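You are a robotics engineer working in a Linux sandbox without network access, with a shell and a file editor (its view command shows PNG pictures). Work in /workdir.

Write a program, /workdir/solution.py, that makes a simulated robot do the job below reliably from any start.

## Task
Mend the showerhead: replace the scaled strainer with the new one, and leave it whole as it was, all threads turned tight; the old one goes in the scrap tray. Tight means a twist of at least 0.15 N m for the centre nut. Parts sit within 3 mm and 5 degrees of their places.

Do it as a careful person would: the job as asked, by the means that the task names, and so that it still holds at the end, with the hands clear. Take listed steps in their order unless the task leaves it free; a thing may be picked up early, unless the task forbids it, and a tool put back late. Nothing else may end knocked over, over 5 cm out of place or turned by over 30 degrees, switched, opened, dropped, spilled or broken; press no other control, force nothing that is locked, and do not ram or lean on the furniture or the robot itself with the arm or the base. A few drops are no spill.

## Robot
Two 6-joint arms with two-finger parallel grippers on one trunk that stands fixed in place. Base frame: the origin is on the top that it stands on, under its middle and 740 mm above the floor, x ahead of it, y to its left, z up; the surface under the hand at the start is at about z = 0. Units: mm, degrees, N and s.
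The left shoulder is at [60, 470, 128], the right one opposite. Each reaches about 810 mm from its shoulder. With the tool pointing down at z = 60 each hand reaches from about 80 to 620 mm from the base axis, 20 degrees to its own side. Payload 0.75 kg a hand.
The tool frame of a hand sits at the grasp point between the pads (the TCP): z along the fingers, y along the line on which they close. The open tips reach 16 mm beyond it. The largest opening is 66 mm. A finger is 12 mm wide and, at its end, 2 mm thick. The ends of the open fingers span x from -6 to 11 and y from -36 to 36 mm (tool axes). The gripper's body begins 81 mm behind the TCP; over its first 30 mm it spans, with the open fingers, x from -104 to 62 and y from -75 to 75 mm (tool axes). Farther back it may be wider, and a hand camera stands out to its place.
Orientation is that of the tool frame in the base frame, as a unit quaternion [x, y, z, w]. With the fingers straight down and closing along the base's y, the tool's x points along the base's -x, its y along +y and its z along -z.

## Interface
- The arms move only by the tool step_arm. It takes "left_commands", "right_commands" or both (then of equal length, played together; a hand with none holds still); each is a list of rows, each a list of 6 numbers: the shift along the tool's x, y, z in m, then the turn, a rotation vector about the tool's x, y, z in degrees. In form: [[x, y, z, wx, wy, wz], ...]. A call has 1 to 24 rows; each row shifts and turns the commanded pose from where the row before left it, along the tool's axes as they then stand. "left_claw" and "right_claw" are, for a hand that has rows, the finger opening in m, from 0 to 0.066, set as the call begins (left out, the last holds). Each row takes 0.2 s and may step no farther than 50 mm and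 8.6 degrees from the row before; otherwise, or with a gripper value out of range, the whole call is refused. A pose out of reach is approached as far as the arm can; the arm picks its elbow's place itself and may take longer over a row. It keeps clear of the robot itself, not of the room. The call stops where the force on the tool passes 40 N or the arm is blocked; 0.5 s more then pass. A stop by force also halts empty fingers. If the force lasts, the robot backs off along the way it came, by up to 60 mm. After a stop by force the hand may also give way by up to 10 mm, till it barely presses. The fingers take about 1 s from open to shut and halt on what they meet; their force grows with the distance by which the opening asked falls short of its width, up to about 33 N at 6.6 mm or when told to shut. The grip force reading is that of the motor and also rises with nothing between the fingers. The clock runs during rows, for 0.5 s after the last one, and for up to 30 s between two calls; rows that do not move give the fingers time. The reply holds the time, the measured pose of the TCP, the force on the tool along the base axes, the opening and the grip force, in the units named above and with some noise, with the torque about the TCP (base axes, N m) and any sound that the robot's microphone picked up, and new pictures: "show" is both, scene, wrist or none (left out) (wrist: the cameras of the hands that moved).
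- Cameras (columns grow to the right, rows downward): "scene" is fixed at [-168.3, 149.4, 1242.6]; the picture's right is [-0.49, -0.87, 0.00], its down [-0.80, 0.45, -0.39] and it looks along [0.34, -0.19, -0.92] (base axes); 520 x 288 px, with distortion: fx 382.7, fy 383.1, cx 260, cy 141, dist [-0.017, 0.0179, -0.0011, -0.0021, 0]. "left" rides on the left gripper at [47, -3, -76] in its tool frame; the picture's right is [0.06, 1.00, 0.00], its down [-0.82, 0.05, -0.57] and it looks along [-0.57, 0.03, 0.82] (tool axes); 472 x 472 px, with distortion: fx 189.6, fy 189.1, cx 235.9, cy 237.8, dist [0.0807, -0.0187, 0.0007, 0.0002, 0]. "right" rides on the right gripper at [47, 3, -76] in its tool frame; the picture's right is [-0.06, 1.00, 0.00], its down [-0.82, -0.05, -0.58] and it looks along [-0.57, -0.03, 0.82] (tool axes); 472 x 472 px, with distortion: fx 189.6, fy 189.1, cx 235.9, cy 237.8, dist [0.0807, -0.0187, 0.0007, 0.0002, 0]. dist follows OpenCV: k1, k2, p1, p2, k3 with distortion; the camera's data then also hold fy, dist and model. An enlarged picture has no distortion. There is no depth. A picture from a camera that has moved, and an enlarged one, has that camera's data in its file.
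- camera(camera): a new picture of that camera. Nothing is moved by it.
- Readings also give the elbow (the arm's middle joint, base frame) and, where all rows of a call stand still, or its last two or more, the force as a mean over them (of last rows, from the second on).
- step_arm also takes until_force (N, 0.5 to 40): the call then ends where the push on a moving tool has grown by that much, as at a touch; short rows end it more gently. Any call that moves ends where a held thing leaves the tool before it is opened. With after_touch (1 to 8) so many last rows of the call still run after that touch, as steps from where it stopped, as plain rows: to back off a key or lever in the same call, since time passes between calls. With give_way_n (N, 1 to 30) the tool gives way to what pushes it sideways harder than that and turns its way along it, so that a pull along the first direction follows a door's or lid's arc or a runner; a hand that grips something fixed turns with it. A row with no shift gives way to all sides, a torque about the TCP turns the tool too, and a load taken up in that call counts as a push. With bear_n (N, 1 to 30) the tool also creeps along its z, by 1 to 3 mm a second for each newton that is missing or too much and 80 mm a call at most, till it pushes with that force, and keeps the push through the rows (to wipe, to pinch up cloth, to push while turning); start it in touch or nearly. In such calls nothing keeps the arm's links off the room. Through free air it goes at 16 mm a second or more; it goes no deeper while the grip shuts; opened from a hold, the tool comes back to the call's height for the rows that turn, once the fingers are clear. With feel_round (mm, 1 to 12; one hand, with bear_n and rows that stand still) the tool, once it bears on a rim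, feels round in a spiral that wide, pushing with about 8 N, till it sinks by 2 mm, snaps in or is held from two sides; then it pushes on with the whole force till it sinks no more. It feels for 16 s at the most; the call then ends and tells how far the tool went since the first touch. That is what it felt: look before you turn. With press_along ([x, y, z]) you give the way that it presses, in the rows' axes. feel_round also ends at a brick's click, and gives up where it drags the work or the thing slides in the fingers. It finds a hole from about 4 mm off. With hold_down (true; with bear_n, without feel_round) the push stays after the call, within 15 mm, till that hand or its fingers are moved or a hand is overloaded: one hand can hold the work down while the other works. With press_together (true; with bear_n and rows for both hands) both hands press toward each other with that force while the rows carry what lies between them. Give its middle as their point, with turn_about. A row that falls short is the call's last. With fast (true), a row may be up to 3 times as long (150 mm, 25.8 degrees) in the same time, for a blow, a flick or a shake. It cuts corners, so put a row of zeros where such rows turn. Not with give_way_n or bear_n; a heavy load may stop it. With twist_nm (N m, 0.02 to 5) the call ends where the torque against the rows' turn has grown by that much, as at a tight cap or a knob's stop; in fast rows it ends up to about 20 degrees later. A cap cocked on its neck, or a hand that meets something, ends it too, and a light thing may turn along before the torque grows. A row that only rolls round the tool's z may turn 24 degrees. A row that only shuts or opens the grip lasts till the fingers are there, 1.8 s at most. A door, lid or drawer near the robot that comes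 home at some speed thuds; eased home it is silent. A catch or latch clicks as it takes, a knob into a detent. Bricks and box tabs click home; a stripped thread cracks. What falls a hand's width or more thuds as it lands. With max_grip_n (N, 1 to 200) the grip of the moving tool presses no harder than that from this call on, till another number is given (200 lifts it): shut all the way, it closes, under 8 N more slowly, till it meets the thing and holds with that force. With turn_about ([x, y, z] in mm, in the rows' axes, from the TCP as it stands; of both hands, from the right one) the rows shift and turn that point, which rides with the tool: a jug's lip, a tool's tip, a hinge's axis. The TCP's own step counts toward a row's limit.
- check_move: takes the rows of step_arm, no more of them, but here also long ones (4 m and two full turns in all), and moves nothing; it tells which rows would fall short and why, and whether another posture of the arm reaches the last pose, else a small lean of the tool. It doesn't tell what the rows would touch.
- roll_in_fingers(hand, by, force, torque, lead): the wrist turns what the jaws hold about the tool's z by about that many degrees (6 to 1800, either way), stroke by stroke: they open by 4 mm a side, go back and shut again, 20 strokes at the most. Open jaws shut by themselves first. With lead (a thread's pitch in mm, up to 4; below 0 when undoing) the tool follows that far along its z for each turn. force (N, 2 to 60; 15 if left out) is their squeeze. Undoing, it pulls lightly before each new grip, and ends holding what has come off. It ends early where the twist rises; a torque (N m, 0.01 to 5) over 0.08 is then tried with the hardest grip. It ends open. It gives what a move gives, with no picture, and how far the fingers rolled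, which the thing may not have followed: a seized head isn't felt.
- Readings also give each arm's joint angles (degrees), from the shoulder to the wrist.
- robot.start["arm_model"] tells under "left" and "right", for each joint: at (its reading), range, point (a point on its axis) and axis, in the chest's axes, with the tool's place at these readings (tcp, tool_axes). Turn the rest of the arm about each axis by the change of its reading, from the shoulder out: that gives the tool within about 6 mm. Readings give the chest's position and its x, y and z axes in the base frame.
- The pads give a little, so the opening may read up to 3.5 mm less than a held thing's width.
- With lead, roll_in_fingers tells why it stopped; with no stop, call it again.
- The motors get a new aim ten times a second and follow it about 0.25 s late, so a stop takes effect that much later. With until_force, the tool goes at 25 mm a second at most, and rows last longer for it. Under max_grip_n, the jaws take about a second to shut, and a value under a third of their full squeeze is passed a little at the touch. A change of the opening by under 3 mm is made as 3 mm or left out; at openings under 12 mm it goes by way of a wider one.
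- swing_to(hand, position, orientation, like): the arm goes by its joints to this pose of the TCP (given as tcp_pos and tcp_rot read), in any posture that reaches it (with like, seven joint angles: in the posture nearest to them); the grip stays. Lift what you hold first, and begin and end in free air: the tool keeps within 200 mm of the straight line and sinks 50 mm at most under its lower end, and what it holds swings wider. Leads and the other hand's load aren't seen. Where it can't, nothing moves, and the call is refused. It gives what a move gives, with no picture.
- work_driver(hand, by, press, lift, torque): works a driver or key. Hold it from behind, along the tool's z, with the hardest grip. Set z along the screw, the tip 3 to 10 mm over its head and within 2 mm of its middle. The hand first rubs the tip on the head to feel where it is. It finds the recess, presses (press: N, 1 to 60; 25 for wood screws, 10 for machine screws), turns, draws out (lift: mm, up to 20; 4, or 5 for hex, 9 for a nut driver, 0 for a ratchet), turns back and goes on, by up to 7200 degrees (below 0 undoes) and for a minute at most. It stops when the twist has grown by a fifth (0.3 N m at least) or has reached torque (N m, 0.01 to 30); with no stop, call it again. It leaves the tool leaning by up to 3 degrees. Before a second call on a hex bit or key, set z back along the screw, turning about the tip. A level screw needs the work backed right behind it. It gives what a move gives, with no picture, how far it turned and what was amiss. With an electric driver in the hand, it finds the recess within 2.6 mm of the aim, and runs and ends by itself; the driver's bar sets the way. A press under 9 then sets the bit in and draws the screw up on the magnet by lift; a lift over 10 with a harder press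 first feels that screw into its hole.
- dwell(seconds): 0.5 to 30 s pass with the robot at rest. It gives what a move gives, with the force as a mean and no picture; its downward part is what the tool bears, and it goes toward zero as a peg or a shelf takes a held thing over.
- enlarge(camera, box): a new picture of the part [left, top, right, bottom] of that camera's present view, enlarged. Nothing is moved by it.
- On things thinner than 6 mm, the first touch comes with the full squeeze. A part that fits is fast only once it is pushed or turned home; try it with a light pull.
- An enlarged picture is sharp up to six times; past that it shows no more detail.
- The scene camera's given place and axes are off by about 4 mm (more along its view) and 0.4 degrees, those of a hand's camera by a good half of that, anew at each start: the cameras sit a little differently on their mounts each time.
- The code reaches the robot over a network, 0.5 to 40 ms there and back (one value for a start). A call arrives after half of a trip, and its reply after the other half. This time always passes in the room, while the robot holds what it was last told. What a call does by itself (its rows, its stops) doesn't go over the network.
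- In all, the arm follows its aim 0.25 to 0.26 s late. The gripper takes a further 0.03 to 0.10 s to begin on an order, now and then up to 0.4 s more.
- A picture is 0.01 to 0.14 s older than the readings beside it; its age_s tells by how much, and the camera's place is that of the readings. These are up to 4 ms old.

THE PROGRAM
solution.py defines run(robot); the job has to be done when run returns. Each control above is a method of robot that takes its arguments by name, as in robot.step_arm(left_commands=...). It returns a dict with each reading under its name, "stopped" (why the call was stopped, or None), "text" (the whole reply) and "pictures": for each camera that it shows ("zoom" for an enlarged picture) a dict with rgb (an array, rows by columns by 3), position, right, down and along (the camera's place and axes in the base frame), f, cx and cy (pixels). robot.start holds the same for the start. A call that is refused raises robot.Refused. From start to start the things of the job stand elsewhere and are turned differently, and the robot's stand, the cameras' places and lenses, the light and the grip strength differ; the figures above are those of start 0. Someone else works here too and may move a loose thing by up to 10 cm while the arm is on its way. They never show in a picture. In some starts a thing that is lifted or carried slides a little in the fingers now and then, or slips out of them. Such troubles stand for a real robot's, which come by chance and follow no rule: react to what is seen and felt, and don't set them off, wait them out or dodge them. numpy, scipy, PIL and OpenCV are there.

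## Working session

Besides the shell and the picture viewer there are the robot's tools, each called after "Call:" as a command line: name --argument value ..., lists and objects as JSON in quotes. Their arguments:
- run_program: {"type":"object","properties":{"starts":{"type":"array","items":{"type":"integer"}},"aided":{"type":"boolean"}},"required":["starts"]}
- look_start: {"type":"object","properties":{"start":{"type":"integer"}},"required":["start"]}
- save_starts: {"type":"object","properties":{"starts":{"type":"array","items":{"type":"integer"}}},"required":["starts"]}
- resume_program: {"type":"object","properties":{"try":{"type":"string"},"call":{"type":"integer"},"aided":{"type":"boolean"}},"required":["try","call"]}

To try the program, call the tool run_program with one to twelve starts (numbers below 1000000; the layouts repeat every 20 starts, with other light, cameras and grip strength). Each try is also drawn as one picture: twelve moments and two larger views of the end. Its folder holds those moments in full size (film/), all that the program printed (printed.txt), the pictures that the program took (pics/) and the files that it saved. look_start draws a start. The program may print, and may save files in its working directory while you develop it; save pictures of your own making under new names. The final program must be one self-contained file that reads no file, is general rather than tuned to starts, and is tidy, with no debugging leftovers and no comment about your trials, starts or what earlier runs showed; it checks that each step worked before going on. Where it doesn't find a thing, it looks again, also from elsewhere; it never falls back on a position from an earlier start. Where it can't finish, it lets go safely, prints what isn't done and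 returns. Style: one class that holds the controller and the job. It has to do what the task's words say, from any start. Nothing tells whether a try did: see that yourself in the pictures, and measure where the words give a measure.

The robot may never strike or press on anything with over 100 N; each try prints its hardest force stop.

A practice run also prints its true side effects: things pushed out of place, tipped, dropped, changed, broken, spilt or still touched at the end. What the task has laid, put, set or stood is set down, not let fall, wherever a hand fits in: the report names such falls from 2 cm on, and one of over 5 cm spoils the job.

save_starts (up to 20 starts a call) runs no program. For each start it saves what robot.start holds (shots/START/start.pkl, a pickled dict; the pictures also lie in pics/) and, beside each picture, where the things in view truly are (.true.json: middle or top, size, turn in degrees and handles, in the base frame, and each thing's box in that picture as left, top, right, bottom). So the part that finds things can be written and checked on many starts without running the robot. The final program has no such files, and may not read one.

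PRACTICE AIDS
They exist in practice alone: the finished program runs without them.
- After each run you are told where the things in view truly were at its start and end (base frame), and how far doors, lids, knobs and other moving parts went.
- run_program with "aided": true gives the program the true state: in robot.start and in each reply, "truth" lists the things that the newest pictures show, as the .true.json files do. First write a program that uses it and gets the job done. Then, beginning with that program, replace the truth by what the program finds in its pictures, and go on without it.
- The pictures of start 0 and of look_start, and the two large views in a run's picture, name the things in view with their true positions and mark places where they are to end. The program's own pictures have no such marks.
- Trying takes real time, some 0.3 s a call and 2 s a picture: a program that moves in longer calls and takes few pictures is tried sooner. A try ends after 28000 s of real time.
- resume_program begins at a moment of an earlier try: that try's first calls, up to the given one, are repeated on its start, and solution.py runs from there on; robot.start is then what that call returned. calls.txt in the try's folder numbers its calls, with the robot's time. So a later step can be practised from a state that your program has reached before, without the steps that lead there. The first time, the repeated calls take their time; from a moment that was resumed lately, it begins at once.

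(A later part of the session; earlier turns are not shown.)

```bash
cd /workdir && sed -n 520,1010p solution.py
```

```text
    def fit_dome(self, view, rough):
        """Refine the place of the centre nut, height and all, by the sharp edge of its dome."""
        ray, options = rough + DOME[1] * UP - view.position, []
        for rise in range(-7, 8):
            places, votes = self.circle_votes(view, [DOME], rough + ray * rise / ray[2], 1.2,
                                              max(0.12, norm(ray) / view.focal[0]))
            options.append([votes.max(), *places.reshape(-1, 3)[votes.argmax()]])
        options = np.array(options)
        return np.average(options[:, 1:], axis=0, weights=np.exp(40 * options[:, 0]))

    @staticmethod
    def dark_spots(rgb, size):
        """The middles of the round dark spots of about this size, in pixels."""
        grey = np.log(rgb @ np.float32([0, 0.35, 0.65]) + 10)
        blob = cv2.GaussianBlur(grey, (0, 0), 2 * size) - cv2.GaussianBlur(grey, (0, 0), size)
        peaks = (blob == ndimage.maximum_filter(blob, int(3 * size) | 1)) & (blob > 0.05)
        y, x = np.array(np.nonzero(peaks[2:-2, 2:-2])) + 2
        xx = blob[y, x + 1] + blob[y, x - 1] - 2 * blob[y, x]
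        yy = blob[y + 1, x] + blob[y - 1, x] - 2 * blob[y, x]
        xy = (blob[y + 1, x + 1] + blob[y - 1, x - 1] - blob[y + 1, x - 1] - blob[y - 1, x + 1]) / 4
        dx, dy = (blob[y, x + 1] - blob[y, x - 1]) / 2, (blob[y + 1, x] - blob[y - 1, x]) / 2
        det = np.maximum(xx * yy - xy * xy, 1e-12)
        spots = np.c_[x - (yy * dx - xy * dy) / det, y - (xx * dy - xy * dx) / det]
        return spots[det > 0.17 * (xx + yy) ** 2]

    def fit_holes(self, view, part, guess, reach):
        """The pose of a drilled disc that lies about level, within reach of the guess."""
        scale = view.focal[0] / norm(guess - view.position)
        spots = self.dark_spots(view.rgb, max(0.9, part.hole * scale))
        if len(spots) < 10:
            return None
        flat = (self.on_plane(view, spots, guess[2] + part.holes[0, 2]) - guess)[:, :2]
        edges, options = np.arange(-reach, reach + 0.1, 0.5), []
        for zoom in (0.94, 0.97, 1.0, 1.03, 1.06):
            for yaw in range(-part.period // 2, part.period // 2, 2):
                model = zoom * (part.holes @ turn(UP * yaw).T)[:, :2]
                shifts = (flat[:, None] - model).reshape(-1, 2)
                shifts = shifts[np.abs(shifts).max(1) < reach]
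                votes = cv2.GaussianBlur(np.histogram2d(*shifts.T, bins=[edges, edges])[0], (0, 0), 1.6,
                                         borderType=cv2.BORDER_CONSTANT)
                shift = edges[list(np.unravel_index(votes.argmax(), votes.shape))] + 0.25
                options.append((votes.max(), model + shift, np.r_[shift, 0, 0, 0, yaw]))
        _, model, pose = max(options, key=lambda option: option[0])

        def drawn(pose):
            return self.project(view, guess + pose[:3] + part.holes @ turn(pose[3:]).T)

        misses, partners = cKDTree(flat).query(model)
        matched, slack = misses < 2, scale * part.hole ** 0.5
        for limit in (1.5, 0.8, 0.5):
            if matched.sum() < 8:
                return None
            pose = least_squares(lambda p: (drawn(p) - spots[partners])[matched].ravel(), pose,
                                 loss="cauchy", f_scale=0.5, max_nfev=40).x
            misses, partners = cKDTree(spots).query(drawn(pose))
            matched = misses < limit * slack
        if matched.sum() < max(9, 0.3 * len(part.holes)) or np.median(misses[matched]) > 0.24 * slack:
            return None
        return SimpleNamespace(place=guess + pose[:3], axes=turn(pose[3:]), share=matched.mean())

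    def recognise(self, view, part, guess, reach, depth=0.05):
        """The pose of this part if the view shows it near the guess, else None."""
        if part.holes is not None:
            seen = self.fit_holes(view, part, guess, reach)
            if seen is None or abs(seen.place[2] - guess[2]) > 4 + 3 * depth:
                return None
            periods = round(wrap(heading(part.axes) - heading(seen.axes)) / part.period)
            seen.axes = seen.axes @ turn(UP * periods * part.period)
        else:
            seen = self.fit_circles(view, part.circles, guess, reach, depth)
            if seen is None or seen.share < 0.4:
                return None
            if part is self.nut:
                seen.place = self.fit_dome(view, seen.place)
        return seen if self.tinted(view, part, seen.place + UP * part.circles[0][1], np.eye(3)) else None

    def tinted(self, view, part, face, axes):
        """Whether a face with this middle and these axes has the colour of the part."""
        radius, weights, least = part.tint
        colours, _ = self.sample(view, face + ring(radius, 24)[None] @ axes.T, 0.5)
        return np.percentile(np.log(np.maximum(colours, 0) + 10) @ weights, 65) > least

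    def stud_in(self, view, reach):
        """The round top of the brass stud, if the view shows it within reach of its place, else None."""
        places, votes = self.circle_votes(view, [STUD_FACE], level(self.head, STUD_TOP), reach, 0.2)
        logs = np.log(np.maximum(self.sample(view, places - 3 * UP, 0.2)[0], 0) + 10)
        votes *= np.clip(cv2.GaussianBlur(logs[..., :2].min(2) - logs[..., 2], (0, 0), 4) / 0.3, 0, 1)
        if votes.max() < 0.52:
            return None
        return self.fit_circles(view, [STUD_FACE], places.reshape(-1, 3)[votes.argmax()], 0.5)

    def bare_board(self, view, places, pitch):
        """Which of these places show the plain blue of the work board."""
        colours, inside = self.sample(view, places, pitch)
        logs = np.log(np.maximum(colours, 0) + 10)
        blue, green, light = logs @ [-1, 0, 1], logs @ [-0.5, 1, -0.5], logs.mean(2)
        bluish = inside & (blue > 0.11) & (abs(green - 0.04) < 0.09) & (light > 3.6) & (light < 5.2)
        if bluish.sum() < 100:
            return bluish
        return bluish & (abs(blue - np.median(blue[bluish])) < 0.1) & (abs(light - np.median(light[bluish])) < 0.5)

    def tray_in(self, view):
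        """The red tray, as far as the view shows it, or None."""
        places = grid(level(view.position, TRAY_RIM), 200, 2.0)
        colours, inside = self.sample(view, places, 2.0)
        logs = np.log(np.maximum(colours, 0) + 10)
        red = inside & (logs @ [1, -1, 0] > 0.4) & (logs @ [1, -3, 2] > 0)
        patches, count = ndimage.label(ndimage.binary_closing(red, iterations=2))
        if not count:
            return None
        points = places[patches == np.bincount(patches[patches > 0]).argmax()]
        box = cv2.minAreaRect(np.float32(points[:, :2]))
        short, long = sorted(box[1])
        if short < 30 or long > 150:
            return None
        corners = cv2.boxPoints(box)
        return SimpleNamespace(place=level(box[0], TRAY_FLOOR), whole=short > 82 and long > 102,
                               walls=np.linspace(corners, np.roll(corners, 1, 0), 14).reshape(-1, 2))

    # ------------------------------------------------------------------ finding things

    def viewpoints(self, first):
        """Pictures from one high viewpoint after another, by this hand and then by the other."""
        for arm in (first, self.left if first is self.right else self.right):
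            if arm is not first and first.part:
                return
            for x, y, yaw, lean in ((250, 130, 0, 0), (340, 200, 0, 12), (200, 280, -60, 0), (300, 40, -70, 10)):
                self.travel(arm, np.array([x, y * arm.side, 290.0]), pointing_down(yaw * arm.side, lean),
                            claw=None if arm.part else 66)
                yield arm, self.picture(arm)

    def pick_out(self, arm, view, part, centre, reach, depth):
        """Enlarge the likeliest places for a part in a wide view, till one of them shows it."""
        pitch = np.clip(reach / 200, 1.0, 2.0)
        places, votes = self.circle_votes(view, part.circles[:1], centre, reach, max(pitch, part.radius / 16))
        peaks = (votes == ndimage.maximum_filter(votes, 15)) & (votes > 0.15)
        peaks &= places[..., 0] < (self.far_edge or np.inf)
        for other in self.parts:
            if other is not part and other.place is not None and not other.fitted:
                peaks &= apart(places, other.place) > other.radius / 2
        for place in places[peaks][np.argsort(-votes[peaks])][:5]:
            seen = self.recognise(self.look(arm, place, part.radius + 20), part, place, 14, depth)
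            if seen and tilt(seen.axes) < 25:
                return seen
        return None

    def sight(self, arm, part, guess, depth=0.05):
        """Look for a part where it should be, and then all round that place."""
        seen = self.recognise(self.look(arm, guess + 8 * UP, part.radius + 14), part, guess, 12, depth)
        return seen or self.pick_out(arm, self.look(arm, guess, 170), part, guess, 130, depth)

    def search(self, first, part, z, depth):
        """Look all over the work place for a part."""
        for arm, view in self.viewpoints(first):
            seen = self.pick_out(arm, view, part, np.array([300, view.position[1], z]), 330, depth)
            if seen:
                return seen
        raise RuntimeError(f"the {part.name} is not to be seen")

    def calibrate(self, arm):
        """Find the errors of the joint readings and the camera mount, and the spray plate's place and yaw."""
        views, guess = [], level(self.head, self.plate.seat)
        spread = np.array([0.4, 0.3, 0.3, 2, 2, 2, 3, 3, 4, 0.3, 0.3, 0.3, 40, 40, 0.3, 100])
        unknown = np.zeros(16)

        def misfit(x):
            errors = []
            for joints, place, axes in views:
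                tcp, tool, _ = self.forward(arm, joints + np.radians(x[:6]))
                lens = tool @ turn(x[9:12]) @ arm.lens.axes
                face, noise = lens @ axes, norm(place) / 600
                errors.append((tcp + tool @ (arm.lens.position + x[6:9]) + lens @ place - guess - x[12:15]) / noise)
                errors.append(np.r_[np.degrees(face[:2, 2]), wrap(heading(face) - x[15], 60)] * 3 / noise)
            return np.r_[np.ravel(errors), x / spread]

        for distance, lean, swing, roll in ((190, 30, -40, 0), (190, 30, 40, 0), (150, 35, 0, 80), (150, 35, 0, -80),
                                            (110, 45, 0, 0), (110, 10, 0, 0), (60, 0, 0, 120), (60, 0, 0, 0),
                                            (60, 0, 0, -120)):
            plate = guess + unknown[12:15]
            axes = pointing_down(self.bearing(arm, plate) + swing, lean) @ turn(-UP * roll)
            position = plate - axes[:, 2] * distance
            if not self.reaches(arm, position, axes):
                continue
            self.travel(arm, position, axes, claw=66)
            seen = self.sight(arm, self.plate, plate, depth=8)
            if seen is None:
                continue
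            if len(views) > 2 and apart(seen.place, plate) > 10:
                raise RuntimeError("the showerhead has moved")
            lens = self.in_room(arm, arm.lens)
            views.append((self.joints(arm), lens.axes.T @ (seen.place - lens.position), lens.axes.T @ seen.axes))
            unknown[15] = wrap(heading(seen.axes), 60)
            unknown = least_squares(misfit, unknown).x
            arm.offsets, arm.mount = np.radians(unknown[:6]), unknown[6:12]
        if len(views) < 3 or np.abs(misfit(unknown)).max() > 8:
            raise RuntimeError(f"the views of the {arm.name} camera don't agree")
        return level(guess + unknown[12:15], 0), unknown[15]

    def survey(self):
        """Find the showerhead, make both arms agree on where it is, and choose the nearer as the main one."""
        for arm in (self.left, self.right):
            arm.offsets, arm.mount = np.zeros(6), np.zeros(6)
        self.head = level(self.search(self.right, self.plate, self.plate.seat, 8).place, 0)
        arms = sorted((self.left, self.right), key=lambda arm: arm.side * self.head[1])
        places, yaws = zip(*[self.calibrate(arm) for arm in arms])
        levers = [place - arm.points[0] for arm, place in zip(arms, places)]

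        def swung(angles):
            return [arm.points[0] + turn(UP * angle) @ lever for arm, angle, lever in zip(arms, angles, levers)]

        def misfit(angles):
            return np.r_[np.subtract(*swung(angles))[:2] / 2, wrap(np.diff(yaws + angles), 60) / 0.3, angles / 2]

        angles = least_squares(misfit, np.zeros(2)).x
        if np.abs(misfit(angles)).max() > 6:
            raise RuntimeError("the two hands don't agree on the showerhead's place")
        for arm, angle in zip(arms, angles):
            arm.offsets[0] += np.radians(angle) * arm.axes[0, 2]
        nearer = norm(levers).argmin()
        self.main, self.helper, self.head = arms[nearer], arms[1 - nearer], swung(angles)[nearer]
        self.plate.yaw = yaws[nearer] + angles[nearer]

    def see_head(self):
        """Refine the place of the stud from where the main hand is. False if it isn't there."""
        view = self.look(self.main, level(self.head, 100), 56)
        seen = None if self.nut.fitted else self.stud_in(view, 10)
        if self.plate.fitted and (seen is None or seen.share < 0.45):
            seen = self.recognise(view, self.plate, level(self.head, self.plate.seat), 10)
        if seen is None or seen.share < 0.3:
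            return False
        self.head = level(seen.place, 0)
        return True

    def head_guesses(self):
        """Where the showerhead was, and then where one wide view after another shows its rim."""
        yield self.head
        for _, view in self.viewpoints(self.main):
            places, votes = self.circle_votes(view, [(50, 0)], np.array([290, 0, BOWL_RIM]), 240, 2.0)
            yield level(places.reshape(-1, 3)[votes.argmax()], 0)

    def visit_head(self, swing=0.0):
        """Bring the empty main hand over the showerhead, wherever that stands now."""
        arm, former = self.main, self.head
        for guess in self.head_guesses():
            axes = pointing_down(self.bearing(arm, guess) + swing)
            position = self.overhead(arm, guess, axes)
            if self.reaches(arm, position, axes):
                self.head = guess
                self.travel(arm, position, axes, claw=55)
                if self.see_head():
                    return
        self.head = former
        raise RuntimeError("the showerhead is not to be found within reach")

    def on_stud(self, part):
        """Look from over the showerhead whether a part sits on the stud, and note how."""
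        guess = level(self.head, part.seat + 3 * (part is self.nut))
        view = self.look(self.main, guess + 8 * UP, part.radius + 8)
        bare = part is self.nut and not part.fitted and self.stud_in(view, 3)
        seen = None if bare else self.recognise(view, part, guess, 6, 3)
        part.fitted = seen is not None and apart(seen.place, self.head) < 3 and tilt(seen.axes) < 5
        part.place = level((self.head + seen.place) / 2, seen.place[2]) if part.fitted else None
        if part.fitted:
            part.axes = turn(UP * heading(seen.axes))
        return part.fitted

    def find_tray(self):
        """Find the scrap tray; gives the arm that looks at it."""
        for arm, view in self.viewpoints(self.right):
            tray = self.tray_in(view)
            if tray is None:
                continue
            axes = pointing_down(self.bearing(arm, tray.place), 12)
            position = tray.place - 190 * axes[:, 2] - 30 * axes[:, 0]
            if self.reaches(arm, position, axes):
                self.travel(arm, position, axes)
                tray = self.tray_in(self.picture(arm))
            if tray and tray.whole:
                self.tray = tray
                return arm
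        raise RuntimeError("the scrap tray is not to be seen")

    def map_board(self, arm):
        """Map the bare part of the board anew, from one viewpoint more each time; gives the views."""
        bare = np.zeros_like(self.bare)
        for _, view in self.viewpoints(arm):
            bare |= self.bare_board(view, self.board, 4.0)
            self.bare = ndimage.median_filter(bare, 3)
            yield view

    def free_spot(self, part, arms, hold=None):
        """Find and reserve a bare spot on the board where each of these hands can set and take the part."""
        wish = self.head + [-110, 200 * self.main.side * (len(arms) == 1), 0] if part.spot is None else part.spot
        taken = [(thing[:3], thing[2]) for thing in self.obstacles(part)]
        taken += [(other.spot, other.radius) for other in self.parts if other is not part and other.spot is not None]
        for _ in itertools.chain([None] if arms[0].part else [], self.map_board(arms[0])):
            room = 4.0 * ndimage.distance_transform_edt(self.bare)
            if np.any(room > 20):
                self.far_edge = max(self.far_edge, (self.board[..., 0] + room)[room > 20].max())
            for centre, radius in taken:
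                room = np.minimum(room, apart(self.board, centre) - radius - 6)
            spare = (room - max(part.radius, 24) - 4)[::2, ::2]
            spots, spare = self.board[::2, ::2][spare > 0], spare[spare > 0]
            for spot in spots[np.argsort(apart(spots, wish) + 3 * np.minimum(spare, 30))]:
                if all(220 < apart(spot, arm.points[0]) < 545 and
                       self.stance(arm, part, spot, hold or self.grasp(part), 10) is not None for arm in arms):
                    part.spot = spot
                    return spot
        raise RuntimeError(f"there is no room for the {part.name} on the board")

    # ------------------------------------------------------------------ handling parts

    def obstacles(self, part):
        """All that is in the way of a hand with this part, as x, y, radius and top of upright cylinders."""
        things = [(*self.head[:2], 62, 28), (*self.head[:2], 53, BOWL_RIM + 1), (*self.head[:2], 14, 122),
                  (-20, 0, 65, 1000)]
        things += [(*other.place[:2], other.radius, other.place[2] + 17) for other in self.parts
                   if other is not part and other.place is not None and not other.fitted]
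        if self.tray:
            things += [(x, y, 3, TRAY_RIM) for x, y in self.tray.walls]
        return np.array(things)

    def clearance(self, points, things):
        """How near these points come to a thing, hollow if its radius is negative, or to the leaning leaflet."""
        gaps = np.sign(things[:, 2]) * norm(points[:, None, :2] - things[:, :2]) - things[:, 2]
        gaps = np.maximum(gaps, points[:, 2:] - things[:, 3])
        return min(gaps.min(), (self.far_edge + 15 + 0.45 * points[:, 2] - points[:, 0]).min())

    @staticmethod
    def grasp(part, lean=0.0):
        """The hold across a part, or its hub, that a hand with this lean gets."""
        axes = pointing_down(0, lean).T
        pads = part.pads + abs(lean) / 20 if abs(lean) < 90 else 5.0
        return SimpleNamespace(axes=axes, offset=[part.bias, 0, PAD] - axes @ UP * pads,
                               width=part.width, opening=part.opening)

    def stance(self, arm, part, place, hold, margin=3, frame=np.eye(3)):
        """The roomiest tool axes with which this hold has the part at a place, upright in the frame, or None."""
        options, bearing, shape = [], self.bearing(arm, place), gripper(hold.opening) - hold.offset
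        things = self.obstacles(part)
        if apart(place, self.head) < 40 and place[2] < BOWL_RIM - 5:
            bowl = [(-49, BOWL_RIM), (49, self.new.seat), (4, STUD_TOP)]
            things = np.array([(*self.head[:2], *size) for size in bowl])
        for spin in range(-180, 180, 15):
            axes = frame @ turn(UP * (bearing + spin - heading(hold.axes.T))) @ hold.axes.T
            points, swing = place + shape @ axes.T, abs(wrap(heading(axes) - bearing))
            if swing < 151 and points[:, 2].min() > min(place[2], BOARD):
                options.append((self.clearance(points, things), swing / 20 + tilt(axes) / 3, axes))
        for room, _, axes in sorted(options, key=lambda option: option[1] - min(option[0], 20)):
            position = place - axes @ hold.offset
            if room > margin and all(self.reaches(arm, position + height * UP, axes) for height in (0, 45)):
                way_up = np.linspace(position + 45 * UP, self.overhead(arm, position, axes), 4)[1:]
                if all(self.reaches(arm, point, axes) for point in way_up):
                    return axes
        return None

    def choose_grasp(self, part, places, arms, leans=(0, 12, 24, 36)):
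        """The hand and hold with the least lean that serve at all these places, or None."""
        for margin in (10, 3):
            for lean in leans:
                for arm in arms:
                    hold = self.grasp(part, lean)
                    if all(self.stance(arm, part, place, hold, margin) is not None for place in places):
                        return arm, hold
        return None

    def held_at(self, arm):
        tcp, tool = self.pose(arm)
        return tcp + tool @ arm.hold.offset

    def holding(self, arm):
        return arm.part is not None and -9 < self.gap(arm) - arm.hold.width < 4

    def grip(self, arm, part, axes, hold, force=None):
        """Settle the open fingers round a part and shut them; anew, if the hand has wandered meanwhile."""
        for tries_left in (3, 2, 1, 0):
            self.settle(arm, part.place, axes, hold.offset, across=0.9)
            self.relax(arm)
            self.jaws(arm, 0, max_grip_n=force or part.force)
            if self.state[arm.name + "_finger_force"] < 6:
                self.call("dwell", seconds=1.0)
            tcp, tool = self.pose(arm)
            offset = tool.T @ (part.place - tcp) * [1, 0, 1]
            if norm(offset - hold.offset) < 3 or not tries_left:
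                break
            self.jaws(arm, part.opening)
        if abs(self.gap(arm) - part.width) > 3:
            raise RuntimeError(f"the fingers missed the {part.name}")
        arm.part, arm.hold = part, self.grasp(part)
        arm.hold.axes, arm.hold.offset = tool.T @ part.axes, offset
        self.relax(arm)

    def reach_for(self, arm, part, axes, hold):
        """Bring the open fingers down round a part, and grip it."""
        if abs(self.gap(arm) - part.opening) > 3:
            self.jaws(arm, part.opening)
        self.settle(arm, part.place + 16 * UP, axes, hold.offset, across=2.0, height=3.0)
        self.grip(arm, part, axes, hold)

    def release(self, arm):
        """Open the fingers and note where the part was left."""
        part = arm.part
        self.relax(arm)
        part.place, part.axes = self.held_at(arm), turn(UP * heading(self.pose(arm)[1] @ arm.hold.axes))
        arm.part = None
        self.jaws(arm, part.opening)

    def see_hold(self, arm):
        """See how the part sits in the fingers now. False if it is too far askew to tell."""
        part, (tcp, tool) = arm.part, self.pose(arm)
        if not self.holding(arm):
            raise RuntimeError(f"the {part.name} has slipped out of the fingers")
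        guess, part.axes = self.held_at(arm), tool @ arm.hold.axes
        view = self.look(arm, guess + 8 * UP, part.radius + 8)
        seen = self.recognise(view, part, guess, 8, 3) or self.recognise(view, part, guess - 6 * UP, 8, 3)
        if seen:
            arm.hold.offset = tool.T @ (seen.place - tcp)
            if part.holes is not None:
                arm.hold.axes = tool.T @ seen.axes
        return seen is not None

    def check_hold(self, arm):
        if not self.see_hold(arm):
            raise RuntimeError(f"the {arm.part.name} sits askew in the fingers")

    def note_place(self, part, seen):
        """Note where a loose part lies: on the table, on the board or in the tray."""
        in_tray = self.tray is not None and apart(seen.place, self.tray.place) < 50
        ground = TRAY_FLOOR if in_tray else BOARD if seen.place[2] > 0.35 * BOARD else 0.0
        part.place, part.axes = level(seen.place, ground), turn(UP * heading(seen.axes))

    def locate(self, part):
        """Look for a part whose place isn't known, on the stud first, and stand it upright if it has fallen."""
        if part.place is None:
            # A part that has fallen across the stud may hide it.
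            with contextlib.suppress(RuntimeError):
                self.visit_head()
                self.on_stud(part)
        for _ in range(4):
            if part.place is not None:
                return
            seen = self.hunt(part)
            part.place, part.axes = seen.place, seen.axes
            if seen.axes[2, 2] > 0.8 and seen.place[2] < BOARD + 5.5:
                self.note_place(part, seen)
                return
            self.salvage(part)
        raise RuntimeError(f"the {part.name} does not stay upright")

    def confirm(self, arm, part):
        """Look at a loose part from where the hand is; it must be about where it was."""
        before, part.place = part.place, None
        seen = self.sight(arm, part, before, depth=4)
        if seen:
            self.note_place(part, seen)
        if seen is None or apart(part.place, before) > 15:
            raise RuntimeError(f"the {part.name} is not where it was")

    def take(self, arm, part, hold):
        """Pick up a loose part."""
        axes = self.stance(arm, part, part.place, hold)
        if axes is None:
            raise RuntimeError(f"there is no room to grip the {part.name}")
        for above in (45, 20):
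            self.travel(arm, part.place + above * UP - axes @ hold.offset, axes, claw=part.opening)
            self.confirm(arm, part)
        self.reach_for(arm, part, axes, hold)
        self.move(arm, self.pose(arm)[0] + 12 * UP, step=4.0)
        self.check_hold(arm)

    def lower(self, arm, place, axes):
        """Lower the held part gently till it rests. False if that is short of the place."""
        height = self.held_at(arm)[2] - place[2]
        while height > 8:
            self.move(arm, place + max(4.0, height - 14) * UP - axes @ arm.hold.offset, axes, step=3.0)
            before, height = height, self.held_at(arm)[2] - place[2]
            if height > before - 4:
                break
        for least in (-0.5, 2.5):
            if height > least:
                self.sink(arm, min(height + 1.5, 7.0))
                height = self.held_at(arm)[2] - place[2]
        return height < 3 or self.see_hold(arm) and self.held_at(arm)[2] < place[2] + 3

    def set_down(self, arm, place):
        """Set the held part down on the board or in the tray; one that sits askew is left where it rests."""
        part, hold = arm.part, arm.hold
        for above in (32, 16):
            # Fingertips that reach below the part meet the ground first.
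            rest = place + UP * max(0.0, 1.5 - ((gripper(hold.opening) - hold.offset) @ hold.axes[:, 2]).min())
```

```bash
cd /workdir && sed -n 1010,1521p solution.py
```

```text
            rest = place + UP * max(0.0, 1.5 - ((gripper(hold.opening) - hold.offset) @ hold.axes[:, 2]).min())
            axes = self.stance(arm, part, rest, hold, margin=0)
            if axes is None:
                self.bare &= apart(self.board, place) > 10
                raise RuntimeError(f"there is no way to set the {part.name} down")
            self.travel(arm, rest + above * UP - axes @ hold.offset, axes)
            upright = self.see_hold(arm)
        if not self.lower(arm, rest, axes) and upright:
            self.bare &= apart(self.board, place) > part.radius
            raise RuntimeError(f"something lies under the {part.name}")
        self.release(arm)
        part.place[2], part.spot = place[2], None
        self.move(arm, self.pose(arm)[0] + 35 * UP, axes, step=5.0)
        self.confirm(arm, part)

    def lift_off(self, part):
        """Take the uppermost part off the stud."""
        arm = self.main
        self.visit_head()
        if not self.on_stud(part):
            raise RuntimeError(f"the {part.name} is not on the stud")
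        if part.holes is not None and part.yaw is None:
            part.yaw = heading(part.axes)
        part.place[2] = part.seat
        axes = pointing_down(self.bearing(arm, self.head))
        self.reach_for(arm, part, axes, self.grasp(part))
        self.draw_up(axes)

    def draw_up(self, axes):
        """Draw the held part up the stud and clear of it."""
        arm = self.main
        self.move(arm, level(self.head, STUD_TOP + 8) - axes @ arm.hold.offset, axes, step=2.5)
        self.check_hold(arm)
        if arm.part is self.nut and not self.see_head():
            raise RuntimeError("the showerhead came up with the centre nut")
        arm.part.fitted = False

    def slip_on(self, yaw, seat):
        """Slip the held part over the stud and down to this height, with the tool at about this yaw."""
        arm = self.main
        self.travel(arm, level(self.head + 85 * self.inward(arm, self.head), TRAVEL),
                    pointing_down(self.bearing(arm, self.head)))
        if self.stud_in(self.look(arm, level(self.head, STUD_TOP), 25), 3) is None:
            raise RuntimeError("the stud is not where it was")
        for offset in [np.zeros(3)] * 3 + list(ring(0.8, 4)) + list(ring(1.6, 6)):
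            for _ in range(2):
                axes = turn(UP * (yaw - heading(arm.hold.axes.T))) @ arm.hold.axes.T
                if apart(self.held_at(arm), self.head) > 5:
                    self.travel(arm, level(self.head, STUD_TOP + 12) - axes @ arm.hold.offset, axes)
                    self.check_hold(arm)
            if tilt(axes) > 8:
                raise RuntimeError(f"the {arm.part.name} has tipped in the fingers")
            mouth = level(self.head, STUD_TOP) + offset
            self.settle(arm, mouth + 3 * UP, axes, arm.hold.offset, across=0.55, height=2.0)
            for _ in range(2):
                if self.held_at(arm)[2] > STUD_TOP - 2.8:
                    self.sink(arm, self.held_at(arm)[2] - STUD_TOP + 4.5)
            self.check_hold(arm)
            if self.held_at(arm)[2] < STUD_TOP - 2.5 and apart(self.held_at(arm), self.head) < 2.5:
                arm.part.fitted, arm.part.place = True, level(self.head, seat)
                if not self.lower(arm, level(mouth, seat), axes):
                    raise RuntimeError(f"the {arm.part.name} does not go all the way down")
                return
        raise RuntimeError(f"the {arm.part.name} does not go on the stud")

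    def let_go(self):
        """Leave whatever a hand holds in a safe place."""
        for arm in (self.left, self.right):
            part = arm.part
            if part is None:
                if self.gap(arm) < 41:
                    self.jaws(arm, 55)
            elif not self.holding(arm):
                arm.part = part.place = None
                part.fitted = False
                self.jaws(arm, part.opening)
            elif part.fitted:
                self.lower(arm, part.place, self.pose(arm)[1])
                self.release(arm)
            elif arm.hold.axes[2, 2] > -0.5:
                self.lay_down(arm)
            else:
                self.set_down(arm, self.free_spot(part, [arm]))
            self.rise(arm)

    # ------------------------------------------------------------------ fallen parts

    @staticmethod
    def edge_field(view, point, blur):
        """The edges in a view as complex numbers of twice their angle, blurred by so many mm at the point."""
        sigma = max(0.8, blur * view.focal[0] / norm(point - view.position))
        dy, dx = np.gradient(cv2.GaussianBlur(view.rgb.astype(np.float32), (0, 0), sigma) * sigma, axis=(0, 1))
        return np.pad(((dx + 1j * dy) ** 2).sum(2) / ((dx * dx + dy * dy).sum(2) + 25), 1)

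    def outline(self, part, poses, eye, count):
        """Edges of a part as seen from the eye: points, tangents, weights, and whether they are sure to show."""
        middle, axis = poses[:, None, :3], poses[:, None, 3:]
        (outer, half), circle = part.edges[0], ring(1, count)
        across = unit(np.cross(axis, eye - middle))
        front = np.cross(across, axis)
        spokes = circle[:, :1] * across + circle[:, 1:2] * front
        for radius, height in part.edges:
            points = middle + height * axis + radius * spokes
            face, flank = np.sum((eye - points) * axis, 2) * height > 0, np.sum((eye - points) * spokes, 2) > 0
            weights = (face ^ flank) + 0.7 * (face & flank) if radius == outer else 0.4 * face
            yield points, np.roll(spokes, count // 4, 1), weights * radius ** 0.5, True
        sides, knurls = [-90, 90], [-40, -20, 0, 20, 40]
        for lines in (sides, knurls) if part is self.nut else (sides,):
            angles, heights = np.array(list(itertools.product(np.radians(lines), [-0.6, 0.6]))).T[..., None]
            points = middle + outer * (np.sin(angles) * across + np.cos(angles) * front) + half * heights * axis
            yield points, axis, half * count / 22 * np.sum(front * unit(eye - middle), 2), lines is sides

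    def match(self, part, poses, views, fields, count):
        """How well edges of all directions follow the part's own in the views; a pose is its middle and its axis."""
        (outer, half), scores = part.edges[0], []
        for view, field in zip(views, fields):
            votes = lopsided = 0
            for points, tangents, weights, sure in self.outline(part, poses, view.position, count):
                pixels = self.project(view, points)
                along = (self.project(view, points + 0.2 * tangents) - pixels) @ [1, 1j] + 1e-9
                x, y = np.clip(pixels + 1.5, 0, len(field) - 1).astype(int).T
                fits = -weights * (field[y, x].T * along.conj() / along).real
                votes += np.maximum(np.sum(fits - 0.3 * weights, 1), -np.inf if sure else 0.0)
                lopsided += np.sum(fits * along / along.conj(), 1)
            scores.append((votes - 0.5 * abs(lopsided)) / count / (1.35 * outer ** 0.5 + half / 7.5))
        return 0.7 * np.sort(scores, 0)[-3:].mean(0) + 0.3 * np.maximum(scores, 0).mean(0)

    def fit_pose(self, part, views, centre, reach):
        """The pose of a part that lies any way up within reach of the centre, or None."""
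        random = np.random.default_rng(0)
        poses = np.c_[centre + reach * random.uniform(-1, 1, (24000, 3)), unit(random.normal(size=(24000, 3)))]
        known = cKDTree([thing[:2] for thing in self.obstacles(part) if thing[2] > 10])

        def rate(tried):
            return self.match(part, tried, views, fields, count) - (known.query(tried[:, :2])[0] < 15)

        for blur, count, kept in ((2.5, 16, 1200), (1.2, 32, 200), (0.6, 48, 40)):
            fields = [self.edge_field(view, centre, blur) for view in views]
            poses = poses[np.argsort(-np.concatenate([rate(some) for some in np.array_split(poses, 20)]))[:kept]]
            scores = rate(poses)
            for step in blur * np.geomspace(2, 0.4, 60):
                tried = poses + random.normal(size=poses.shape) * np.repeat([step, 1.5 * step / part.radius], 3)
                tried[:, 3:] = unit(tried[:, 3:]) * random.choice([1, 1, 1, -1], (kept, 1))
                gains = rate(tried) - scores
                poses[gains > 0], scores = tried[gains > 0], scores + np.maximum(gains, 0)
        middle, axis = poses[scores.argmax()].reshape(2, 3)
        if part in (self.old, self.new):
            axis = axis * np.sign(axis[2])
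        axes = turn(unit(np.cross(UP, axis)) * np.degrees(np.arccos(axis[2])))
        half = part.edges[0][1] * axis
        tinted = any(self.tinted(view, part, middle + face, axes) for view in views for face in (half, -half))
        if not tinted or scores.max() < 0.06 + part.radius / 200:
            return None
        return SimpleNamespace(place=middle - half, axes=axes)

    def strays(self, part):
        """Where a lost part may be, as centre and reach: on the board, the showerhead, the tray, or the table."""
        clear = np.any([self.bare_board(view, self.board + 13 * UP, 4.0) for view in self.map_board(self.main)], 0)
        hull = cv2.convexHull(cv2.findNonZero(np.uint8(ndimage.binary_opening(clear, iterations=4))))
        covered = (cv2.fillConvexPoly(np.zeros(clear.shape, np.uint8), hull, 1) > 0) & ~clear
        odds = ndimage.gaussian_filter(1.0 * covered, 2.5)
        for thing in [*self.obstacles(part), level(self.tray.place, 45)]:
            odds *= apart(self.board, thing[:3]) > thing[2] + 9
        options = [(0.5, level(self.head, BOWL_RIM), [55, 55, 28]), (0.3, self.tray.place + 20 * UP, [55, 55, 20])]
        while odds.max() > 0.25 and len(options) < 7:
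            place = self.board.reshape(-1, 3)[odds.argmax()]
            options.append((odds.max(), place + 20 * UP, [35, 35, 25]))
            odds *= apart(self.board, place) > 45
        for _, centre, reach in sorted(options, key=lambda option: -option[0]):
            yield centre, reach
        yield self.search(self.main, part, BOARD, 5).place, [30, 30, 25]

    def close_views(self, point, radius):
        """Enlarged pictures of a ball round the point, from all sides that the nearer hand gets to."""
        arm, views = self.nearer_arm(point), []
        for swing in (-120, -60, 0, 60, 120):
            axes = pointing_down(self.bearing(arm, point) + swing)
            position = self.overhead(arm, point + 50 * axes[:, 0] + 80 * UP, axes)
            room = self.clearance(position + gripper(66) @ axes.T, self.obstacles(None))
            if room > 8 and self.reaches(arm, position, axes):
                self.travel(arm, position, axes, claw=66)
                views.append(self.look(arm, point, radius))
        return views

    def hunt(self, part):
        """The pose of a part that may have fallen."""
        for centre, reach in self.strays(part):
            views = self.close_views(centre, part.radius + reach[0])
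            seen = self.fit_pose(part, views, centre, reach) if len(views) > 1 else None
            if seen:
                return seen
        raise RuntimeError(f"the {part.name} is not to be found within reach")

    @staticmethod
    def pinch(part, side, pitch):
        """The hold on a part's two faces at its edge, with the fingers pitched against them by so much."""
        half, swing = part.edges[0][1], turn([pitch * side, 0, 0])
        axes = swing @ turn([90 * side, 0, 0])
        return SimpleNamespace(axes=axes, offset=TIPS + swing @ UP * (part.radius - 15) - axes @ UP * half,
                               width=2 * half, opening=2 * half + 18)

    def salvage(self, part):
        """Pick up a part that lies askew, in whatever way there is room for, and put it down more upright."""
        holds = [self.grasp(part, lean) for lean in (0, 18, -18, 36, 0)]
        holds[-1].opening = part.width + 7
        holds += [self.pinch(part, side, pitch) for pitch in (0, 12, -12, 24, -24, 38, -38) for side in (1, -1)
                  if abs(pitch) < part.radius]
        holds += [self.grasp(part, lean) for lean in (-130, -138) if part is self.nut]
        for margin, hold, arm in itertools.product((2, -3, -8), holds, (self.main, self.helper)):
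            axes = self.stance(arm, part, part.place, hold, margin, part.axes)
            if axes is not None:
                break
        else:
            part.place = None
            raise RuntimeError(f"there is no way to pick up the {part.name}")
        position, part.place = part.place - axes @ hold.offset, None
        self.travel(arm, position - 30 * axes[:, 2] + 20 * UP, axes, claw=hold.opening)
        self.settle(arm, position - 30 * axes[:, 2], axes, np.zeros(3), across=2.0, height=2.0)
        self.move(arm, position, axes, step=3.0)
        self.jaws(arm, 0, max_grip_n=part.force)
        side = -round(hold.axes[1, 2])
        arm.part, arm.hold = part, self.pinch(part, side, 0) if side else hold
        self.move(arm, position + 45 * UP - 15 * axes[:, 2], axes, step=4.0)
        self.travel(arm, self.overhead(arm, level(position, HOIST), axes), axes)
        self.let_go()

    def lay_down(self, arm):
        """Set a part that is held edgeways on its lowest edge, open, and lower it on one finger till it lies."""
        part, hold = arm.part, arm.hold
        slant = pointing_down(0) @ turn([50, 38, 0] * unit(np.cross(UP, hold.axes[:, 2])))
        tips = (13 - part.radius) * unit(level(slant[:, 2], 0)) + (5 + 0.4 * hold.opening) * UP
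        last = SimpleNamespace(axes=slant.T, offset=TIPS - slant.T @ tips, opening=hold.opening)
        spot = self.free_spot(part, [arm], last)
        self.bare &= apart(self.board, spot) > 10
        axes = self.stance(arm, part, spot, last)
        ahead, normal = unit(level(axes[:, 2], 0)), axes @ hold.axes[:, 2]
        contact = spot + part.radius * (ahead - unit(normal * normal[2] - UP)) - axes @ hold.offset
        self.travel(arm, self.overhead(arm, level(contact, HOIST), axes), axes)
        self.move(arm, contact + 20 * UP, axes, step=12.0)
        self.settle(arm, contact + UP, axes, np.zeros(3), across=3.0, height=1.5)
        arm.part = None
        self.jaws(arm, hold.opening)
        self.move(arm, spot - axes @ last.offset, axes, step=3.0)
        self.move(arm, spot - axes @ last.offset - 20 * ahead, axes, step=2.0)

    # ------------------------------------------------------------------ the centre nut

    def torque(self):
        """The twist that the main hand gives, clockwise from above."""
        return self.state[self.main.name + "_ft_torque"][2]

    def nut_torque(self):
        """The twist on the nut: that of the hand, less the friction of its wrist."""
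        return self.torque() - max(np.median(self.idle_torques or [0.0]), 0.0)

    def nut_in_pads(self):
        return self.gap(self.main) > self.nut.width - 2

    def grip_nut(self, swing, force):
        """Grip the nut on its thread, with the wrist so far anticlockwise of its middle."""
        arm, nut = self.main, self.nut
        if apart(self.pose(arm)[0], self.head) > 25:
            self.visit_head(swing)
        roll = swing - wrap(heading(self.pose(arm)[1]) - self.bearing(arm, self.head))
        self.twist(arm, roll, pace=23.0, claw=nut.opening)
        if not self.see_head():
            self.visit_head(swing)
        if not self.on_stud(nut):
            raise RuntimeError("the centre nut is not on the stud")
        self.nut_height = np.clip(self.nut_height, nut.place[2] - 1, nut.place[2] + 1)
        nut.place[2] = self.nut_height
        self.grip(arm, nut, pointing_down(self.bearing(arm, self.head) + swing), self.grasp(nut), force)

    def unscrew(self):
        """Undo the nut stroke by stroke, with a light push that steadies the showerhead, till a light pull lifts it."""
        arm, pull = self.main, 4.0
        for _ in range(24):
            self.grip_nut(-STROKE / 2, 14 if self.nut.seat + 0.5 < self.nut_height < THREAD_START - 0.7 else 30)
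            nearly_off = self.nut_height > THREAD_START - 0.7
            if not nearly_off:
                self.sink(arm, 1.0)
            if not (self.twist(arm, 20, pace=4.0) and self.twist(arm, STROKE - 20, rise=2.0 * nearly_off)):
                raise RuntimeError(self.state["stopped"])
            if nearly_off:
                if self.held_at(arm)[2] < THREAD_START + 2:
                    self.sink(arm, -pull)
                if self.held_at(arm)[2] > THREAD_START + 2:
                    self.draw_up(pointing_down(heading(self.pose(arm)[1])))
                    return
                pull = min(pull + 0.5, 6.0)
            self.nut_height = min(self.nut_height + LEAD * STROKE / 360, THREAD_START)
            self.release(arm)
        raise RuntimeError("the centre nut does not come off")

    def bear_on_nut(self):
        """Push lightly, so that the nut stays deep in the pads, but keep the fingertips off the spray plate."""
        tcp, tool = self.pose(self.main)
        room = (tcp + tool @ TIPS)[2] - self.nut.seat
        self.sink(self.main, 1.0 if room > 4.5 else 0.0 if room > 2 else -0.5)

    def screw(self, pace=20.0):
        """One clockwise stroke. False if it ended on a rising twist."""
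        arm = self.main
        roll, nearly_home = self.joints(arm)[5], self.nut_height <= NEARLY_HOME
        # Short steps near the seat: a light grip that slides on round a seated nut would work it out of the pads.
        step, pace, most = (15, 6.0, TIGHT / 2) if nearly_home else (67.5, pace, np.inf)
        for _ in range(int(STROKE / step)):
            self.bear_on_nut()
            free = self.twist(arm, -step, pace=pace, twist_nm=TIGHT) and self.nut_in_pads() and self.nut_torque() < most
            if not free:
                break
            if not nearly_home:
                self.idle_torques.append(self.torque())
        self.nut_height = max(self.nut_height - LEAD * abs(self.joints(arm)[5] - roll) / (2 * np.pi), self.nut.seat)
        self.release(arm)
        return free

    def tighten(self):
        """Turn the gripped nut on in small steps, with a light push. True if the measured twist is enough."""
        arm, twists = self.main, [0.0, 0.0]
        self.sink(arm, 1.0)
        for _ in range(28):
            self.twist(arm, -1.2)
            twists.append(self.nut_torque())
            twist = np.median(twists[-3:])
            # Where the twist stays high but grows no more, the showerhead turns along.
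            if twist >= SNUG or np.greater(twists, TIGHT).sum() > 12 or not self.nut_in_pads():
                break
        print(f"The centre nut takes a twist of {twist:.2f} N m.")
        return self.nut_in_pads() and twist > 1.4 * TIGHT

    def refit_nut(self):
        """Set the nut on the stud, run it down with a light grip, and tighten it on its seat."""
        arm, nut, binds = self.main, self.nut, 0
        lost = nut.place is None
        self.locate(nut)
        if not nut.fitted:
            if lost:
                self.refit(self.plate)
            self.fetch(nut)
            self.slip_on(self.bearing(arm, self.head) + STROKE / 2, THREAD_START)
            self.nut_height = THREAD_START
            self.screw(pace=12.0)
        for _ in range(20):
            self.grip_nut(STROKE / 2, 12)
            if self.screw():
                continue
            if self.nut_height > NEARLY_HOME:
                binds += 1
                if binds > 2:
                    break
                continue
            self.grip_nut(0, 33)
            tight = self.tighten()
            self.release(arm)
            if tight:
                return
        self.unscrew()
        raise RuntimeError("the centre nut does not run down its thread")

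    # ------------------------------------------------------------------ the job

    def take_stock(self):
        """Make sure of the tray, the new strainer and room for the parts before anything is taken apart."""
        self.find_tray()
        self.free_spot(self.new, [self.left])
        self.new.spot = None
        self.note_place(self.new, self.search(self.left, self.new, BOARD, 5))
        self.bring_near(self.new, self.main)
        if self.main is self.left:
            self.free_spot(self.old, [self.main, self.helper])
        for part in (self.plate, self.spreader):
            self.free_spot(part, [self.main])

    def bring_near(self, part, taker):
        """See to it that a loose part lies where this hand can take it upright."""
        if self.stance(taker, part, part.place, self.grasp(part), margin=6) is not None:
            return
        choice = self.choose_grasp(part, [part.place], [self.main, self.helper])
        if choice is None:
            part.place = None
            raise RuntimeError(f"the {part.name} is out of reach")
        arm, hold = choice
        spot = self.free_spot(part, [arm] if arm is taker else [arm, taker])
        self.take(arm, part, hold)
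        self.set_down(arm, spot)

    def fetch(self, part):
        """Take a fresh look at the stud, and pick up the part that is to go on it."""
        self.bring_near(part, self.main)
        self.visit_head()
        self.take(self.main, part, self.grasp(part))

    def remove(self, part):
        """Take a part off the showerhead and lay it on the board."""
        if not part.fitted:
            self.locate(part)
        if part.fitted:
            spot = self.free_spot(part, [self.main])
            if part is self.nut:
                self.unscrew()
            else:
                self.lift_off(part)
            self.set_down(self.main, spot)

    def scrap(self):
        """Take the old strainer out and lay it in the tray, by way of the board if that is too far."""
        old = self.old
        if not old.fitted:
            self.locate(old)
        self.find_tray()
        if old.fitted:
            direct = self.stance(self.main, old, self.tray.place, self.grasp(old)) is not None
            spot = self.tray.place if direct else self.free_spot(old, [self.main, self.helper])
            self.lift_off(old)
            self.set_down(self.main, spot)
        if apart(old.place, self.tray.place) > 40:
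            arms = [self.right, self.left]
            if self.choose_grasp(old, [old.place, self.tray.place], arms) is None:
                self.bring_near(old, self.nearer_arm(self.tray.place))
            choice = self.choose_grasp(old, [old.place, self.tray.place], arms)
            if choice is None:
                raise RuntimeError("the scrap tray is out of reach")
            self.take(choice[0], old, choice[1])
            self.set_down(choice[0], self.tray.place)

    def refit(self, part):
        """Put a part on the stud, and see that it sits and is turned as it was."""
        arm = self.main
        self.locate(part)
        if not part.fitted:
            self.fetch(part)
            yaw = self.bearing(arm, self.head)
            if part.yaw is not None:
                swing = wrap(part.yaw + heading(arm.hold.axes.T) - yaw)
                yaw += swing if abs(swing) < 160 else wrap(swing, part.period)
            self.slip_on(yaw, part.seat)
        for corrections_left in (2, 1, 0):
            if arm.part:
                self.release(arm)
                self.move(arm, self.overhead(arm, self.head, self.pose(arm)[1]), step=5.0)
            self.visit_head()
            if not self.on_stud(part) or part.place[2] > part.seat + 3:
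                raise RuntimeError(f"the {part.name} is not in its seat")
            if part.yaw is None or abs(self.misturn(part, part.axes)) < 2.5 or not corrections_left:
                return
            self.reach_for(arm, part, pointing_down(self.bearing(arm, self.head)), self.grasp(part))
            # The grip itself may turn the hub.
            self.check_hold(arm)
            self.twist(arm, -self.misturn(part, self.pose(arm)[1] @ arm.hold.axes), pace=2.0)

    @staticmethod
    def misturn(part, axes):
        """How far the holes of a disc with these axes are turned from where they were."""
        return wrap(heading(axes) - part.yaw, part.period)

    def check_tray(self):
        """See that the old strainer still lies in the tray, and put it there if not."""
        arm = self.find_tray()
        seen, self.old.place = self.sight(arm, self.old, self.tray.place, depth=4), None
        if seen:
            self.note_place(self.old, seen)
        if seen is None or apart(self.old.place, self.tray.place) > 40:
            self.scrap()

    def attempt(self, step, *arguments):
        """Do a step; after a mishap, let go safely and take it up again."""
        for _ in range(6):
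            try:
                self.let_go()
                step(*arguments)
                return True
            except RuntimeError as mishap:
                print(f"Trouble: {mishap}.")
        return False

    def abandon(self, arm):
        """As a last resort, lower what a hand holds till it rests, wherever that is, and open the fingers."""
        tcp, tool = self.pose(arm)
        for z in np.arange(tcp[2], TIPS[2], -5.0):
            self.move(arm, level(tcp, z), tool, step=3.0)
            if self.pose(arm)[0][2] > z + 6:
                break
        self.release(arm)

    def steps(self):
        return [("find the showerhead", self.survey),
                ("find the tray and the new strainer", self.take_stock),
                ("undo the centre nut", self.remove, self.nut),
                ("take off the spray plate", self.remove, self.plate),
                ("take out the water spreader", self.remove, self.spreader),
                ("lay the scaled strainer in the tray", self.scrap),
                ("fit the new strainer", self.refit, self.new),
                ("refit the water spreader", self.refit, self.spreader),
                ("refit the spray plate", self.refit, self.plate),
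                ("screw the centre nut on tight", self.refit_nut),
                ("check the scrap tray", self.check_tray)]

    def mend(self):
        steps = self.steps()
        while steps and self.attempt(*steps[0][1:]):
            steps.pop(0)
        for arm in (self.left, self.right):
            if not self.attempt(self.withdraw, arm) and arm.part:
                with contextlib.suppress(RuntimeError):
                    self.abandon(arm)
                    self.withdraw(arm)
        print("Not done: " + "; ".join(step[0] for step in steps) + "." if steps else "The showerhead is mended.")


def run(robot):
    ShowerheadMender(robot).mend()
```

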